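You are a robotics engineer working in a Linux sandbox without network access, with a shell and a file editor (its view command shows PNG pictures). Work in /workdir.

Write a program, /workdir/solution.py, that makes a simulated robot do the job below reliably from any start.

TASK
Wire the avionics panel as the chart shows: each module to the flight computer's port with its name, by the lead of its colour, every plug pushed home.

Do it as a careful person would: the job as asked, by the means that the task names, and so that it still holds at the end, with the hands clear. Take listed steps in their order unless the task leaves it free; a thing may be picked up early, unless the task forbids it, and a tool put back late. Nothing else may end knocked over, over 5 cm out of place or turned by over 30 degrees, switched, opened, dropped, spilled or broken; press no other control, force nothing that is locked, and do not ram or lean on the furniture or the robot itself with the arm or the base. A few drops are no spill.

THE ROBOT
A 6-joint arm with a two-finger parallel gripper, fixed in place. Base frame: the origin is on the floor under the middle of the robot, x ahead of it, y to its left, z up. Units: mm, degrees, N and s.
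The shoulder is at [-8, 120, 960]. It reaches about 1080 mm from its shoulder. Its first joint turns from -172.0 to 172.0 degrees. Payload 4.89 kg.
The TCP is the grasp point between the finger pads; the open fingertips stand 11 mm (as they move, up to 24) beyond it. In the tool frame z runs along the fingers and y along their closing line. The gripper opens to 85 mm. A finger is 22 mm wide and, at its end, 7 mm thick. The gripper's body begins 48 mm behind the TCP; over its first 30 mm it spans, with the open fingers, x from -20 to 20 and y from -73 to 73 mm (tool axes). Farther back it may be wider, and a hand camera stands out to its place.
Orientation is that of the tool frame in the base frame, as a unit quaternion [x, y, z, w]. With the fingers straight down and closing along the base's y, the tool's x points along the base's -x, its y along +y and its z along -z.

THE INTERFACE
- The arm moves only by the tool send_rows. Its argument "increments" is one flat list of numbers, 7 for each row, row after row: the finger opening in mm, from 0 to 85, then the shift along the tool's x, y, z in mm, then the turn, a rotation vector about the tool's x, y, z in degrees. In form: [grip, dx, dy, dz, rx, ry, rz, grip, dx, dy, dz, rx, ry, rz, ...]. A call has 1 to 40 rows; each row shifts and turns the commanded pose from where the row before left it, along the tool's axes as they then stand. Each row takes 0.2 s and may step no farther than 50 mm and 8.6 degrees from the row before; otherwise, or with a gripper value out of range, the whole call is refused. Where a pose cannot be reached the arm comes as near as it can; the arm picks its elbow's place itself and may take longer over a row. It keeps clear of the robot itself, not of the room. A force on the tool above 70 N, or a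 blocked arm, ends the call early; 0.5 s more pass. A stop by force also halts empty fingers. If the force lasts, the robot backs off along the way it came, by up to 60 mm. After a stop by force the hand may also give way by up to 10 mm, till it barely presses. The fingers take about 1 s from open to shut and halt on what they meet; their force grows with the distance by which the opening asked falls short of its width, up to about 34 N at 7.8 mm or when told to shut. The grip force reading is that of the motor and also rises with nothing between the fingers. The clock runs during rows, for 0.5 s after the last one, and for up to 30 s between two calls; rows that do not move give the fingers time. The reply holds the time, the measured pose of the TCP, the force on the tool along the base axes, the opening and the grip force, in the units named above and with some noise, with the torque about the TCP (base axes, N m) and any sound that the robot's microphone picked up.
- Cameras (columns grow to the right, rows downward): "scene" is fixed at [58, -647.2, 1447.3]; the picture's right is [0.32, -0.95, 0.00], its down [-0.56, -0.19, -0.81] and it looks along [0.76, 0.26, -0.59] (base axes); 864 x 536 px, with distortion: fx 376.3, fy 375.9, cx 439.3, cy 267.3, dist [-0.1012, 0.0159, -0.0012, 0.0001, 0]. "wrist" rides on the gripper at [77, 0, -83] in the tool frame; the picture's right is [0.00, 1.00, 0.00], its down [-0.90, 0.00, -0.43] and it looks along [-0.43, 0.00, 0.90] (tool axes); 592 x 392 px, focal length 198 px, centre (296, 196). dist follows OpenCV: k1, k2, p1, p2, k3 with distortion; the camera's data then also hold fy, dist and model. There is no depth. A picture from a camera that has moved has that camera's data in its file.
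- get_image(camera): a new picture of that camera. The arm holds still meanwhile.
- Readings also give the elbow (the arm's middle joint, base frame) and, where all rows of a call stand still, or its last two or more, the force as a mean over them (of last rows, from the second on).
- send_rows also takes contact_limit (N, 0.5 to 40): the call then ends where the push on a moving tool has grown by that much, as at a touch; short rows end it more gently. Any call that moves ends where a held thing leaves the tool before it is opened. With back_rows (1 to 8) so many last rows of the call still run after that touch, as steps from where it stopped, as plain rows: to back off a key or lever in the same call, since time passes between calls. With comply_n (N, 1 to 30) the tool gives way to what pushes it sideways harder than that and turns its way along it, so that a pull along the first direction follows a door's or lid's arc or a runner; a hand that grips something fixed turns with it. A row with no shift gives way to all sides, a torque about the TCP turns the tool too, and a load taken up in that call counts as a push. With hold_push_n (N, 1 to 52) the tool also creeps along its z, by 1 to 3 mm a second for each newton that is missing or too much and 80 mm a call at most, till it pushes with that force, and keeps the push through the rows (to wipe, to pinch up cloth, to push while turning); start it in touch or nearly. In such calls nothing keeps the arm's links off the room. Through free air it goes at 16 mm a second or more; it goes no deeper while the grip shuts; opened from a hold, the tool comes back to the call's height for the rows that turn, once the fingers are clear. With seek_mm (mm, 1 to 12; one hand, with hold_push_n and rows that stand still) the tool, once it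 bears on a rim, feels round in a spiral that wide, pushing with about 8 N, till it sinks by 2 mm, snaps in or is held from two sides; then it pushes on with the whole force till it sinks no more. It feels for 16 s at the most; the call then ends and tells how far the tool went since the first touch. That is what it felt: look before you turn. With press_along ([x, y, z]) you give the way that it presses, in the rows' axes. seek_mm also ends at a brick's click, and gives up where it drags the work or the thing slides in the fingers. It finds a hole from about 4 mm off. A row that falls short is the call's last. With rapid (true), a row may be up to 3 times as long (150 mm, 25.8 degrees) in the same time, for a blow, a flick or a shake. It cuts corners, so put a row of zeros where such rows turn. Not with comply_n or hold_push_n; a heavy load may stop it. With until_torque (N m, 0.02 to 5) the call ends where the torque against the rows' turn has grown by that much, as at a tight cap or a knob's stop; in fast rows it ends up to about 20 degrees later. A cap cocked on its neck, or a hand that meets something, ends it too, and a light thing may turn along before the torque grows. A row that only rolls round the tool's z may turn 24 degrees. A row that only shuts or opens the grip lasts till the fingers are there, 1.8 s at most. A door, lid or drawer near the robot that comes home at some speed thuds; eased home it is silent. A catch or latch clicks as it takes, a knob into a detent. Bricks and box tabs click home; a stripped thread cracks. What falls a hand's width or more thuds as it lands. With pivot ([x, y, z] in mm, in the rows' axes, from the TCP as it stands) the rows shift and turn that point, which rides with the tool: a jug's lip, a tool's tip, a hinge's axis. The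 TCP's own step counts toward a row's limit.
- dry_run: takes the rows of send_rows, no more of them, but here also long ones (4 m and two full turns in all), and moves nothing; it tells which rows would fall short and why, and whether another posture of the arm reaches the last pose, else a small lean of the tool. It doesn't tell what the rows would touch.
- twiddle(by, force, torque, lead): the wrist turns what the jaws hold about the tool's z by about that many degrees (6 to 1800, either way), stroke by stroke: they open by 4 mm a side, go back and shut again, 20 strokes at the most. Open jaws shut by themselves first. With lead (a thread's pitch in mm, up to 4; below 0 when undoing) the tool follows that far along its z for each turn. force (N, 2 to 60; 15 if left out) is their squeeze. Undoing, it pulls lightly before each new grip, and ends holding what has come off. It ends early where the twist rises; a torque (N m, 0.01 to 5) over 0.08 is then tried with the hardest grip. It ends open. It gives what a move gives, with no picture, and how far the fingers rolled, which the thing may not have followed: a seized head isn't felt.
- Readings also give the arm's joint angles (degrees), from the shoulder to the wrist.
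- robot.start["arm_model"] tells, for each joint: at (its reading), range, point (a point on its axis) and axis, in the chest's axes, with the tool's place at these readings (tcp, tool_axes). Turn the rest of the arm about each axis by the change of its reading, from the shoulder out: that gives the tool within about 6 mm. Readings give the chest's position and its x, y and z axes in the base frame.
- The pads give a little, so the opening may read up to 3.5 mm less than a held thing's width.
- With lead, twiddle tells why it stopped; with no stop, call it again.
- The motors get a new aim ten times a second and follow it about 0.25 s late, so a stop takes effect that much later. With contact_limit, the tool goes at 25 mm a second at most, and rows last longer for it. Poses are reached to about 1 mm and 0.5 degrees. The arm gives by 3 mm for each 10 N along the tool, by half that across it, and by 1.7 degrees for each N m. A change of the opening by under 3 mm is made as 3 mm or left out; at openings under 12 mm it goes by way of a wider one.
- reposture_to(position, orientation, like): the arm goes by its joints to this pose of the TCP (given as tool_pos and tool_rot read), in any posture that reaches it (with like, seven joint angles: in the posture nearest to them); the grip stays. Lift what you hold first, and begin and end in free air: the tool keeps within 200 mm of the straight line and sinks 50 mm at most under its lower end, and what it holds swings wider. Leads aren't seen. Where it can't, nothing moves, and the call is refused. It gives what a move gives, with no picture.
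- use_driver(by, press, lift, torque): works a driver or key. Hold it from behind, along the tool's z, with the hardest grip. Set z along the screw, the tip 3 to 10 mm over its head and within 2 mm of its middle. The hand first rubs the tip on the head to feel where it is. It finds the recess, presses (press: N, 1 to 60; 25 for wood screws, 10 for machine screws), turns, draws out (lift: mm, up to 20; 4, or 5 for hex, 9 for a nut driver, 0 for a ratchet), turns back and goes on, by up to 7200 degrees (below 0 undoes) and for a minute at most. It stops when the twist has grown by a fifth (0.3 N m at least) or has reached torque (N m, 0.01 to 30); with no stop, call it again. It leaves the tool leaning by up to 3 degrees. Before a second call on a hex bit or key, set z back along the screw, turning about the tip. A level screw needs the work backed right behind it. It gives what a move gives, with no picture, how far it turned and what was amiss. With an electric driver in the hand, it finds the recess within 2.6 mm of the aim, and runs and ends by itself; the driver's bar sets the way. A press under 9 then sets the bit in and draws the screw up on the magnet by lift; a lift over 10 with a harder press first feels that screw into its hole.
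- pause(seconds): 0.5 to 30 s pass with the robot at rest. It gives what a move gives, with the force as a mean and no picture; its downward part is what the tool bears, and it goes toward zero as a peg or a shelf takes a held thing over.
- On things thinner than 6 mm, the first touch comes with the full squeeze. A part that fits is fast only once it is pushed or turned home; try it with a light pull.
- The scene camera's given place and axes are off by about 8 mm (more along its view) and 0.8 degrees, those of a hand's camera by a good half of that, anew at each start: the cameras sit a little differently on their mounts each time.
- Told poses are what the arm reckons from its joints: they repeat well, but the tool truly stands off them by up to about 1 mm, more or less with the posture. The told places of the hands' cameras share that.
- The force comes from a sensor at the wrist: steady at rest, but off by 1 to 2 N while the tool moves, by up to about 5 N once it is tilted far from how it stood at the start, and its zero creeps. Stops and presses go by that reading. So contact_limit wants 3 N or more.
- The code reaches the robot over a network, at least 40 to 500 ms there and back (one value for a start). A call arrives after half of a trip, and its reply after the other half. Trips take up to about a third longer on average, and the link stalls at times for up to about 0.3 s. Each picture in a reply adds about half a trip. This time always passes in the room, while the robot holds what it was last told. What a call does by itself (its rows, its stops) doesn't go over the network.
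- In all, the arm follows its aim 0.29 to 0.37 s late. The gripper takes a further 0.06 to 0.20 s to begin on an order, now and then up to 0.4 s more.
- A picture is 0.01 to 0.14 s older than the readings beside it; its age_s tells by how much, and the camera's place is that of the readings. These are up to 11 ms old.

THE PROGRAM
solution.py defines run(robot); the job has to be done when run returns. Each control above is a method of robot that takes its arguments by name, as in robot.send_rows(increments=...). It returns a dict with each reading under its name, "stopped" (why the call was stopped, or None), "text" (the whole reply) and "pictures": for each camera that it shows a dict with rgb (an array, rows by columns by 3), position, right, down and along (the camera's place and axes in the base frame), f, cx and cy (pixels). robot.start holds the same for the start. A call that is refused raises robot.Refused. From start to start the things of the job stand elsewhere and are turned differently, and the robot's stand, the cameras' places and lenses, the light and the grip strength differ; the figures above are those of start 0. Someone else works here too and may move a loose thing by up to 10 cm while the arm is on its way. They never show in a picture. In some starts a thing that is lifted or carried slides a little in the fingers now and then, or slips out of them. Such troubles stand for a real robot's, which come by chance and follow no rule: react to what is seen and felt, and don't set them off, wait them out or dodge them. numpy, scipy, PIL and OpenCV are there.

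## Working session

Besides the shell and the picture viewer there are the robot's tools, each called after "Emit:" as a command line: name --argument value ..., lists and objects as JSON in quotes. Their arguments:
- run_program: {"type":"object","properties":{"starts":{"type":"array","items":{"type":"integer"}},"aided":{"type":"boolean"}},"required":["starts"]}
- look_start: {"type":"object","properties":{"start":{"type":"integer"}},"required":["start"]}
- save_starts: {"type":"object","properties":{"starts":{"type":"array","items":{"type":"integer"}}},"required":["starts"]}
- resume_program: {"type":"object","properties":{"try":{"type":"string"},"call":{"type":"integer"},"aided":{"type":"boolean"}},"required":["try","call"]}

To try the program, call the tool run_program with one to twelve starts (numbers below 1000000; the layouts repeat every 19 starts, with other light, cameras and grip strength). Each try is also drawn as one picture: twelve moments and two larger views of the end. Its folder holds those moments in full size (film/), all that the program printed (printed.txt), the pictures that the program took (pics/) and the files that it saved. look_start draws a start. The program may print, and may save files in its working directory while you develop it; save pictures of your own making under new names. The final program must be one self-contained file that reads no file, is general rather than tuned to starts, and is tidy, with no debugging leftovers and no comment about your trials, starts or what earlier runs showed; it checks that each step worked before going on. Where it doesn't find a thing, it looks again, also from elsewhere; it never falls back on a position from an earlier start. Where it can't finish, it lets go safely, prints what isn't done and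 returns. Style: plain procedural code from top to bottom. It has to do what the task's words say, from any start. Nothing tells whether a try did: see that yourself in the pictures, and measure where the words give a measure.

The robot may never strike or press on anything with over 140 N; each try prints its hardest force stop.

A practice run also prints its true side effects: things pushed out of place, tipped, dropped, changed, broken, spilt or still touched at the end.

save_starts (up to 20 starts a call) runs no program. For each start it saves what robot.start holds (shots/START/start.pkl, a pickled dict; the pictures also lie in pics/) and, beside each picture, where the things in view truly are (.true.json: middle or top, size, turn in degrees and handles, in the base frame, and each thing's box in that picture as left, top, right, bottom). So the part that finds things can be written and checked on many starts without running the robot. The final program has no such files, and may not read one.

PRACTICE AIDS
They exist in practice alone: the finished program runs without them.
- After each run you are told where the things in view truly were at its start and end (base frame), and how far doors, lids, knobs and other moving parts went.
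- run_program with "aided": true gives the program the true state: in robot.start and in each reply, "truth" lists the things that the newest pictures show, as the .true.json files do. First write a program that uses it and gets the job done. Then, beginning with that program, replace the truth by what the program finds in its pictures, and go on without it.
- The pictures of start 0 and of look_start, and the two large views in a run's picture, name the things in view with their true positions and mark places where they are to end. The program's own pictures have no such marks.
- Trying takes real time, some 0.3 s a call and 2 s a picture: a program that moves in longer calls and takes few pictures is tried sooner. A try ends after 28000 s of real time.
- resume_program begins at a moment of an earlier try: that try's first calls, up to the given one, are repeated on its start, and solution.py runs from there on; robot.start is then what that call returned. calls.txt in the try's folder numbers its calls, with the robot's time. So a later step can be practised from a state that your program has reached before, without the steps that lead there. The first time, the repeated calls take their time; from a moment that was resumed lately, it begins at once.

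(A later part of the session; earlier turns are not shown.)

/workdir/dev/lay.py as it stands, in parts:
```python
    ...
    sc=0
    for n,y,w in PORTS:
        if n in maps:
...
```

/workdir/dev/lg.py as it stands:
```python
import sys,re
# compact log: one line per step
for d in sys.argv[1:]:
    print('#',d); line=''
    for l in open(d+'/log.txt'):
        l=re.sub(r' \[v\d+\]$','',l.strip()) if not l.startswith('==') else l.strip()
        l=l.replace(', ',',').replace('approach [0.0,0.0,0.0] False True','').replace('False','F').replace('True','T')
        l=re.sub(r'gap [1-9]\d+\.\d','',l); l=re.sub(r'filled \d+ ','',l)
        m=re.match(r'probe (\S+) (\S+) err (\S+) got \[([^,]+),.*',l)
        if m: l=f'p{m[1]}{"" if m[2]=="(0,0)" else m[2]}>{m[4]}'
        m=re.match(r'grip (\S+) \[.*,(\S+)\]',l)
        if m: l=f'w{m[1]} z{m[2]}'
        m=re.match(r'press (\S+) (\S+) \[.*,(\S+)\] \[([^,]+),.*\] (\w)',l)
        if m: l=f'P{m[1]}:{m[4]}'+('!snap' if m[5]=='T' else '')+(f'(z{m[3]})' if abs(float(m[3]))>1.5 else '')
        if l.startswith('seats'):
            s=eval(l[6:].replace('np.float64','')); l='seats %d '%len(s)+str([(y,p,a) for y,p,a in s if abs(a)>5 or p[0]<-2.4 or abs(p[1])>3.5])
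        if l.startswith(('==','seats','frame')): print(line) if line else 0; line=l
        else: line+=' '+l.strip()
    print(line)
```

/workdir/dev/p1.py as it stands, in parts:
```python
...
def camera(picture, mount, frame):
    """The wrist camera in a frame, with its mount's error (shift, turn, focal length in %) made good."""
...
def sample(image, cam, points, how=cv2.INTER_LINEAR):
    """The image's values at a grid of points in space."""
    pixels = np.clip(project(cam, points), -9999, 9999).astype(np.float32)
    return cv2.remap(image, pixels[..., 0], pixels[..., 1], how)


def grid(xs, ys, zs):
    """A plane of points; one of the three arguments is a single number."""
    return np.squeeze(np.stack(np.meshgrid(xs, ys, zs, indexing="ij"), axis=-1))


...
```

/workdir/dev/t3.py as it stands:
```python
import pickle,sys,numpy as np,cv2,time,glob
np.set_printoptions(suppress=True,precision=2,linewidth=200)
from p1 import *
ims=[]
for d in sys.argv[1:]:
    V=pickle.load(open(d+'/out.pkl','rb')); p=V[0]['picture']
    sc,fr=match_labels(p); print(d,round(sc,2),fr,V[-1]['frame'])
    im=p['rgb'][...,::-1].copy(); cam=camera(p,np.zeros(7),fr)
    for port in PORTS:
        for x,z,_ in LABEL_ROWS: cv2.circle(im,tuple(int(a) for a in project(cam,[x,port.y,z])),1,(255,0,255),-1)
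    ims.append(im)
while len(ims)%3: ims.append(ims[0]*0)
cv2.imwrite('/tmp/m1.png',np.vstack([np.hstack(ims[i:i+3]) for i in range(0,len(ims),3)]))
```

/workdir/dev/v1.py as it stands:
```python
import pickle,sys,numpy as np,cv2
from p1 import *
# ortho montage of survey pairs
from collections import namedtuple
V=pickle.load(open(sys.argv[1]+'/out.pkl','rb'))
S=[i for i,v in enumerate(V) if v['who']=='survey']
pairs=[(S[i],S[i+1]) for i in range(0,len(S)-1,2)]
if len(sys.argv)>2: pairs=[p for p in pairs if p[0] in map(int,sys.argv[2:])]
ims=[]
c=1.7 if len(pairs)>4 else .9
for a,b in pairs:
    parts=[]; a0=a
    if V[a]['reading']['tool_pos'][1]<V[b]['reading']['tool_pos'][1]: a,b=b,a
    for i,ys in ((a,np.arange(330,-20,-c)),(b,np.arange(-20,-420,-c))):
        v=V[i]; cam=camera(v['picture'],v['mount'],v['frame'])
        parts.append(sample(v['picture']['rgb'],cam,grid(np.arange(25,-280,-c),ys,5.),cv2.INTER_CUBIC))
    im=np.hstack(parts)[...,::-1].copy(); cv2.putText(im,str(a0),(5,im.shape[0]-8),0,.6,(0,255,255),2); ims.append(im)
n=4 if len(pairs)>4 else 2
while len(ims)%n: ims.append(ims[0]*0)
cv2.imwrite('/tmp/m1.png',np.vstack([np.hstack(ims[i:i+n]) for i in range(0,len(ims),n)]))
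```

```bash
cd /workdir/dev; python3 t3.py ../runs/012_start23 ../runs/012_start20 ../runs/012_start24 ../runs/012_start31 ../runs/011_start38 ../runs/011_start49; python3 - <<'E'
import pickle,numpy as np
for s in range(19):
    st=pickle.load(open(f'../shots/{s}/start.pkl','rb'))
    print(s, st['tool_pos'], st['chest position'], np.round(st['pictures']['scene']['position']))
E
```

```text
../runs/012_start23 0.56 [1144.31   52.57  756.     -5.5 ] [0. 0. 0. 0.]
../runs/012_start20 0.6 [782.  38. 734.   0.] [779.54  37.52 738.95   0.01]
../runs/012_start24 0.62 [764. 186. 746.   0.] [777.91 188.13 738.79  -0.03]
../runs/012_start31 0.56 [928.82  89.9  746.    -0.5 ] [930.25  87.62 740.01   0.11]
../runs/011_start38 0.61 [782.39  41.17 740.    -0.5 ] [779.87  37.73 738.98  -0.04]
../runs/011_start49 0.52 [923.66 185.95 736.    -0.5 ] [929.93 187.43 739.41  -0.02]
0 [359.2, 322.5, 1084.4] [-0.0, 0.1, 959.9] [  58. -647. 1447.]
1 [529.1, 185.0, 1039.8] [0.1, -0.1, 960.1] [ 405. -494. 1286.]
2 [464.8, -222.0, 1075.4] [-0.1, -0.1, 960.1] [  59.  647. 1448.]
3 [409.5, -192.8, 1066.5] [0.1, -0.2, 959.8] [ 226.  644. 1287.]
4 [443.6, 257.9, 1079.6] [-0.0, -0.0, 960.1] [ 228. -497. 1287.]
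5 [536.9, -232.4, 1082.5] [0.1, 0.0, 960.1] [ 221. -642. 1287.]
6 [456.9, 456.9, 1046.7] [-0.1, -0.0, 959.9] [ 405. -493. 1287.]
7 [442.3, 240.8, 1121.8] [0.0, 0.1, 959.9] [ 223. -492. 1287.]
8 [501.1, 319.3, 1071.2] [-0.1, -0.0, 960.1] [  58.  644. 1289.]
9 [418.7, -299.0, 1027.2] [0.1, 0.0, 960.0] [ 226.  643. 1287.]
10 [431.9, 193.1, 1053.5] [0.1, -0.1, 959.8] [  58. -648. 1446.]
11 [621.4, -103.2, 1032.5] [-0.1, 0.0, 960.0] [ 408.  647. 1446.]
12 [451.3, -158.3, 1089.4] [-0.0, 0.0, 960.1] [  59.  498. 1449.]
13 [484.1, 244.9, 1035.4] [0.1, 0.0, 959.9] [ 222. -640. 1290.]
14 [617.6, 80.6, 1106.0] [0.1, 0.0, 960.0] [  59. -498. 1289.]
15 [556.0, -87.5, 1123.3] [-0.1, 0.1, 960.0] [ 222.  641. 1287.]
16 [531.5, 25.5, 1099.3] [0.1, -0.1, 960.0] [ 405.  643. 1286.]
17 [547.9, 65.8, 1071.7] [-0.0, -0.0, 960.2] [ 398. -641. 1287.]
18 [559.9, -30.4, 1116.9] [-0.0, -0.1, 960.0] [  56.  495. 1446.]
```

View /tmp/m1.png

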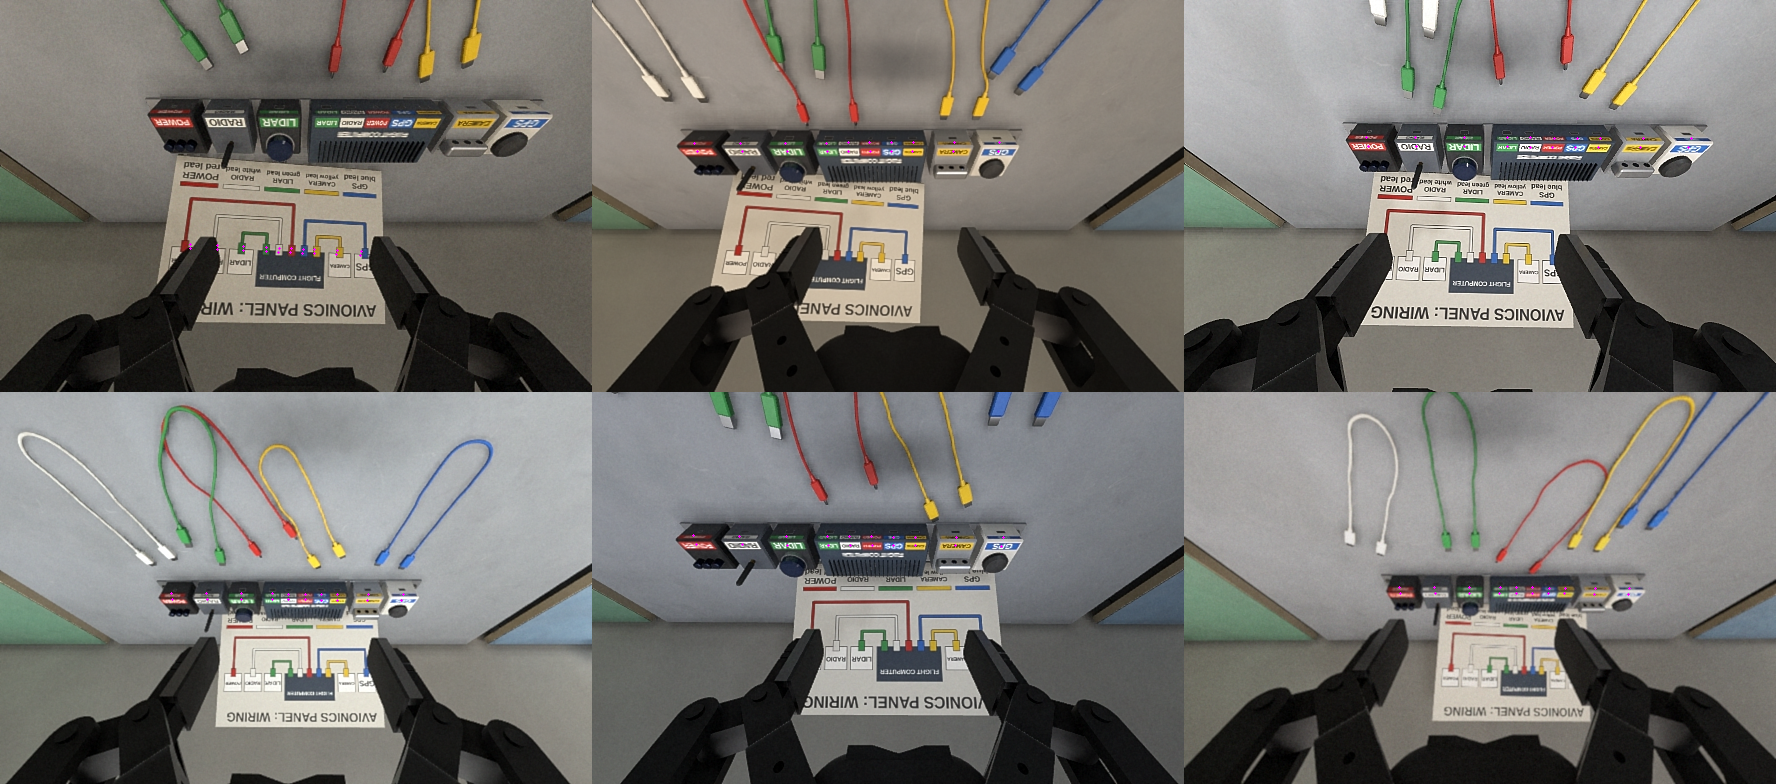

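```bash
cd /workdir/dev; sed -i 's/for n,y,w in PORTS/for _,n,y,w,_ in PORTS/' lay.py; python3 lay.py; cp /tmp/m1.png /tmp/lay.png
```

```text
0 [790.  42.] b(-165,209,-1) b(-165,153,-1) y(-57,146,29) y(-30,97,29) r(-87,-1,17) r(-62,-83,17) g(-154,-117,-11) g(-165,-172,-11) w(-210,-238,16) w(-195,-292,16)
1 [782.  38.] b(-81,239,-24) b(-103,188,-24) y(-39,181,-1) y(-40,125,-1) r(-29,-28,0) g(-106,-66,-10) r(-28,-114,0) g(-116,-122,-10) w(-69,-268,-2) w(-71,-324,-2)
2 [882. 186.] b(-48,226,25) b(-24,175,25) y(-143,90,3) y(-144,35,0) r(-66,-6,-6) r(-76,-91,-6) g(-86,-134,-1) g(-87,-190,-1) w(-67,-311,18) w(-49,-364,18)
3 [884.  86.] b(-122,254,-19) b(-139,201,-19) y(-37,180,-13) y(-50,125,-13) r(-60,-24,-19) r(-88,-105,-19) g(-91,-184,14) g(-78,-238,14) w(-164,-254,3) w(-161,-310,3)
4 [734. 194.] b(-163,218,1) b(-162,162,1) y(-65,107,25) y(-46,58,23) r(-59,3,-5) r(-52,-70,-2) g(-83,-197,23) g(-63,-249,27) w(-198,-272,38) w(-139,-320,35)
5 [782. 186.] b(-176,204,-17) b(-192,150,-17) y(-47,102,-17) y(-63,49,-17) r(-102,-1,15) r(-83,-86,12) w(-136,-173,-15) g(-39,-176,-19) g(-64,-217,-14) w(-148,-229,-12)
6 [832. 138.] b(-167,209,2) b(-166,153,2) y(-71,131,-11) y(-82,76,-11) r(-84,-23,-16) r(-107,-106,-16) g(-47,-182,-2) w(-188,-235,26) g(-48,-238,-2) w(-164,-285,26)
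7 [882. 140.] b(-75,251,-27) b(-100,201,-27) y(-61,125,26) y(-37,75,26) r(-75,-27,-5) r(-82,-112,-5) g(-39,-179,-8) w(-188,-231,0) g(-46,-234,-9) w(-185,-285,2)
8 [832. 188.] b(-62,236,-4) b(-69,191,-1) y(-62,131,-27) y(-118,95,-28) r(-107,-19,21) r(-73,-88,21) g(-24,-139,0) g(-31,-193,-2) w(-76,-325,28) w(-50,-374,28)
9 [784.  36.] b(-125,240,-23) b(-147,189,-23) y(-46,127,3) y(-43,71,3) r(-96,-13,37) r(-45,-82,36) g(-47,-206,-21) w(-155,-251,-2) g(-78,-255,-25) w(-157,-307,-2)
10 [934.  90.] b(-30,286,-26) b(-55,235,-26) y(-96,118,5) y(-104,68,4) r(-30,19,-13) r(-51,-64,-15) g(-121,-146,26) g(-99,-197,27) w(-135,-266,-16) w(-169,-317,-19)
11 [936. 186.] b(-146,200,-4) b(-150,145,-7) y(-92,127,-6) y(-99,70,-4) r(-26,6,-27) r(-62,-72,-24) g(-99,-124,1) g(-98,-180,1) w(-82,-316,-27) w(-107,-366,-27)
12 [936.  88.] b(-61,212,-11) b(-72,157,-11) y(-92,68,32) y(-62,20,32) r(-139,-27,32) r(-96,-98,23) g(-77,-174,-5) g(-127,-226,-1) w(-89,-277,16) w(-73,-330,16)
13 [882. 140.] b(-77,270,-31) b(-106,222,-31) y(-96,151,10) y(-87,96,10) r(-116,10,28) r(-93,-68,31) g(-96,-119,12) g(-77,-170,13) w(-167,-260,19) w(-150,-313,19)
14 [888.  42.] b(-71,278,-17) b(-87,224,-17) y(-34,173,-37) y(-68,128,-37) r(-90,-17,-15) r(-111,-100,-15) g(-49,-125,-7) g(-56,-181,-7) w(-124,-260,-6) w(-130,-316,-6)
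15 [890.  86.] b(-67,243,-20) b(-86,191,-20) y(-63,129,6) y(-57,74,6) r(-96,-6,4) r(-90,-91,4) g(-76,-180,1) g(-76,-236,1) w(-92,-299,14) w(-78,-353,14)
16 [836. 134.] b(-43,275,-28) b(-69,226,-28) y(-110,151,-3) y(-113,95,-3) r(-53,19,-17) r(-77,-63,-17) g(-132,-138,2) g(-132,-191,6) w(-29,-255,-21) w(-49,-307,-22)
17 [932.  90.] b(-37,300,6) b(-32,244,6) y(-76,122,-6) y(-82,66,-6) r(-27,17,-12) r(-45,-68,-12) g(-130,-116,-1) g(-131,-172,-1) w(-159,-228,16) w(-144,-282,16)
18 [834.  86.] b(-110,274,-8) b(-118,218,-8) y(-47,174,17) y(-30,121,14) r(-106,15,-30) r(-133,-60,-29) g(-101,-167,20) g(-82,-220,20) w(-77,-295,30) w(-48,-343,30)
```

View /tmp/lay.png

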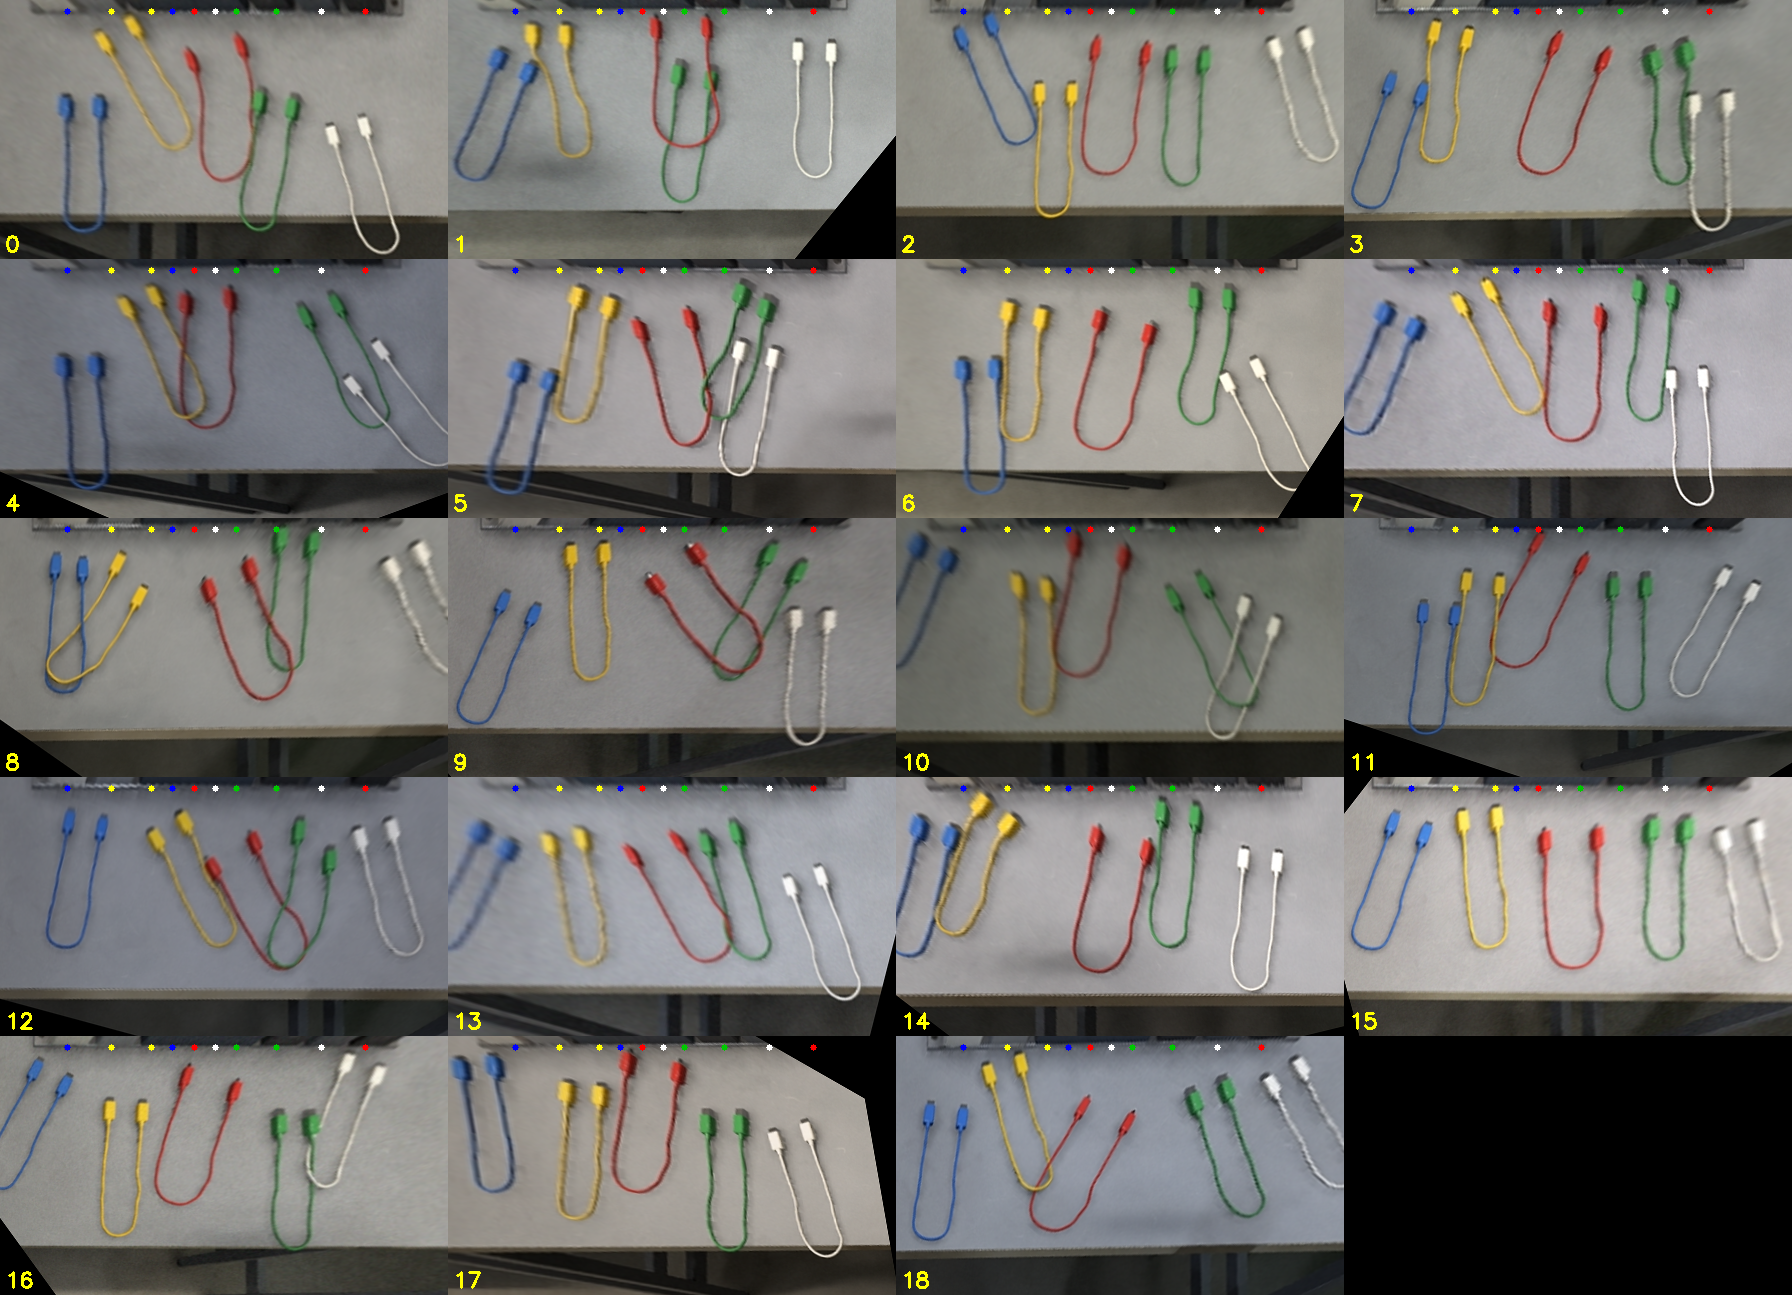

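```bash
cd /workdir/dev; python3 v1.py ../runs/012_start24; python3 lg.py ../runs/012_start24
```

```text
# ../runs/012_start24
frame [777.9,188.1,738.8,-0.0] [4.5,2.3,15.7,-0.2,-0.2,-0.2,0.2]
== red 0  [-103.0,-4.0] 10 t 32.5 [v10]  w12.7 z2.1 p3.2>5.0 home 9.1 T
== yellow 72  [-65.0,48.0] -20 t 83.8 [v13]  w17.2 z1.8 p1.6>4.9 home 8.9 T
== blue 36  [-193.0,148.0] -20 t 134.2 [v16]  w17.2 z1.9 p1.8>4.8 home 9.0 T
== yellow 140  [-47.0,100.0] -20 t 191.2 [v19]  w17.2 z1.8 p2.2>4.8 home 9.0 T
== blue 216  [-161.0,206.0] 60 t 242.3 [v22]  w17.2 z2.1 p1.8>4.8 home 9.2 T
== red -292 move [-81.0,-89.0] 20 t 297.4 [v25]  w13.2 z2.1
== green -72  [-73.0,-129.0] -30 t 340.7 [v28]  w16.0 z1.8 p2.0>9.1 home 13.5 T
== green -140  [-89.0,-211.0] -20 t 394.1 [v31]  w16.0 z1.9 p2.1>8.8 home 13.1 T
== white -36  [-137.0,-173.0] -20 t 448.7 [v34]  w16.8 z2.0 p2.0>4.7 home 9.2 T
== white -216  [-143.0,-229.0] -50 t 505.7 [v37]  w17.2 z2.4 p3.1>4.8 home 9.0 T
== red -292  [-151.0,5.0] -20 t 558.8 [v40] approach [-2.1,-9.8,0.0] T T w13.6 z2.2 carry stopped stopped in row 4: the force on the tool changed by as much a [1.0,2.9,-2.6] carry stopped stopped in row 1: the force on the tool changed by as much a [3.9,5.9,-3.7] carry stopped stopped in row 1: the force on the tool changed by as much a [3.5,6.6,-2.7] carry stopped stopped in row 1: the force on the tool changed by as much a [-0.4,0.6,-1.6]
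== red 0  [-49.0,-4.0] 30 t 613.0 [v43]  w12.7 z2.0 p3.1>5.4 home 9.4 T
== red -292  [-127.0,-103.0] -30 t 663.4 [v46] approach [-5.0,-8.7,0.0] T T w13.6 z6.0 p4.8>4.3 home 8.9 T
seats 10 [] P216:0.3 P140:0.3 P72:0.2 P36:0.3 P0:0.2 P-36:0.3 P-72:0.2 P-140:0.3 P-216:0.2 P-292:0.4
seats 10 []
```

View /tmp/m1.png

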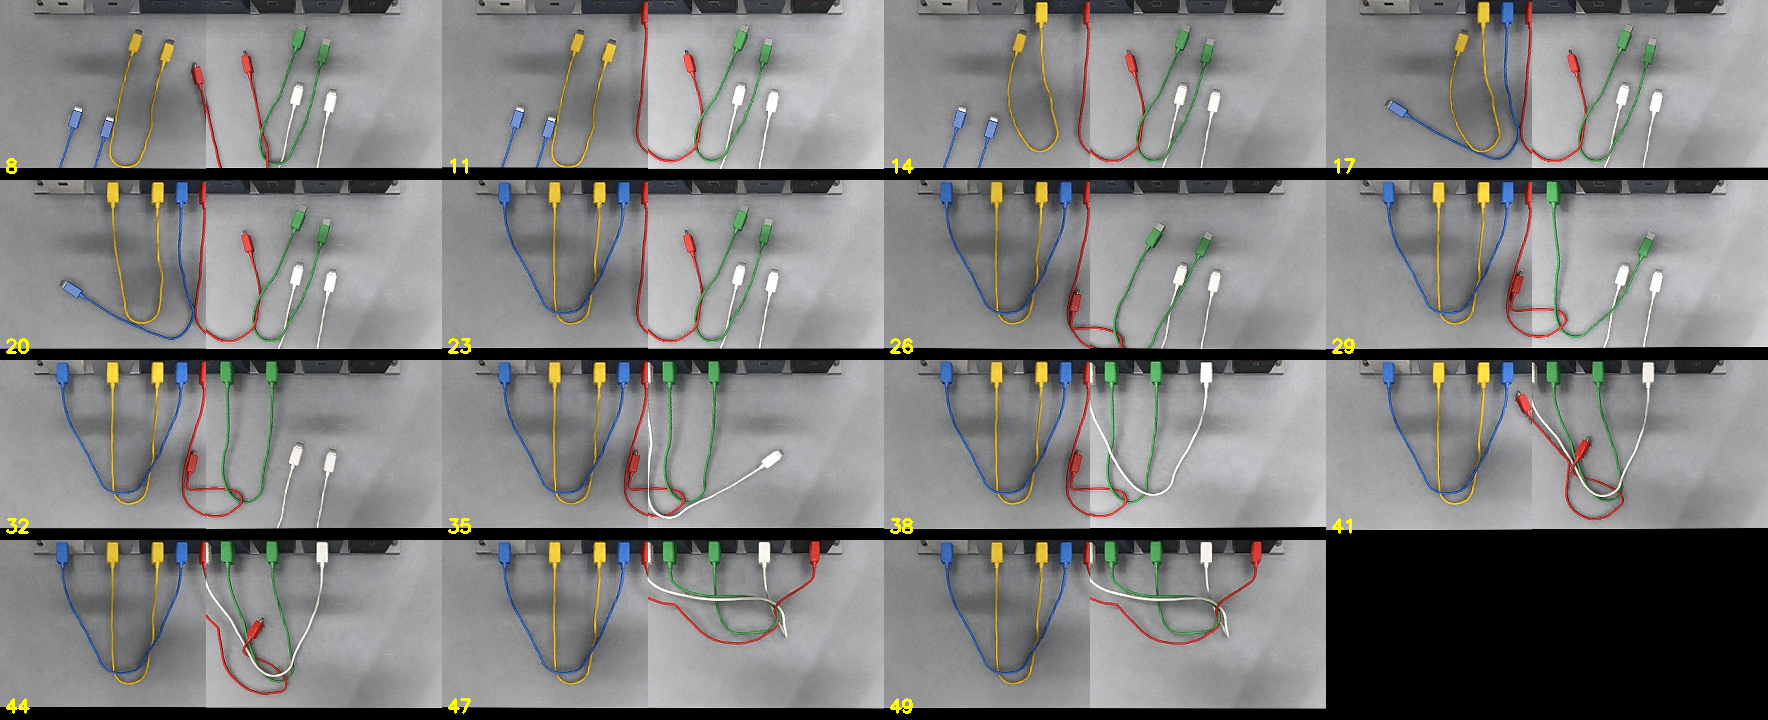

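```bash
cd /workdir/dev; cat > v3.py <<'E'
import pickle,sys,numpy as np,cv2
from p1 import *
# right-half ortho of the last n surveys per run: v3.py first:last runs...
a,b=[int(x) if x else None for x in sys.argv[1].split(':')]
rows=[]
for d in sys.argv[2:]:
    V=pickle.load(open(d+'/out.pkl','rb'))
    S=[i for i,v in enumerate(V) if v['who']=='survey']
    pairs=[(S[i],S[i+1]) for i in range(0,len(S)-1,2)][a:b]
    ims=[]; c=1.7
    for p,q in pairs:
        parts=[]; a0=p
        if V[p]['reading']['tool_pos'][1]<V[q]['reading']['tool_pos'][1]: p,q=q,p
        for i,ys in ((p,np.arange(90,-50,-c)),(q,np.arange(-50,-340,-c))):
            v=V[i]; cam=camera(v['picture'],v['mount'],v['frame'])
            parts.append(sample(v['picture']['rgb'],cam,grid(np.arange(10,-290,-c),ys,5.),cv2.INTER_CUBIC))
        im=np.hstack(parts)[...,::-1].copy(); im[:,-2:]=0; cv2.putText(im,d.split('start')[1]+':'+str(a0),(5,im.shape[0]-8),0,.45,(0,255,255),1); ims.append(im)
    rows.append(np.hstack(ims))
w=max(r.shape[1] for r in rows)
cv2.imwrite('/tmp/m1.png',np.vstack([np.pad(r,((0,2),(0,w-r.shape[1]),(0,0))) for r in rows]))
E
python3 v3.py -8:-1 ../runs/011_start38 ../runs/011_start49 ../runs/012_start20 ../runs/012_start31
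```

```text
(no output)
```

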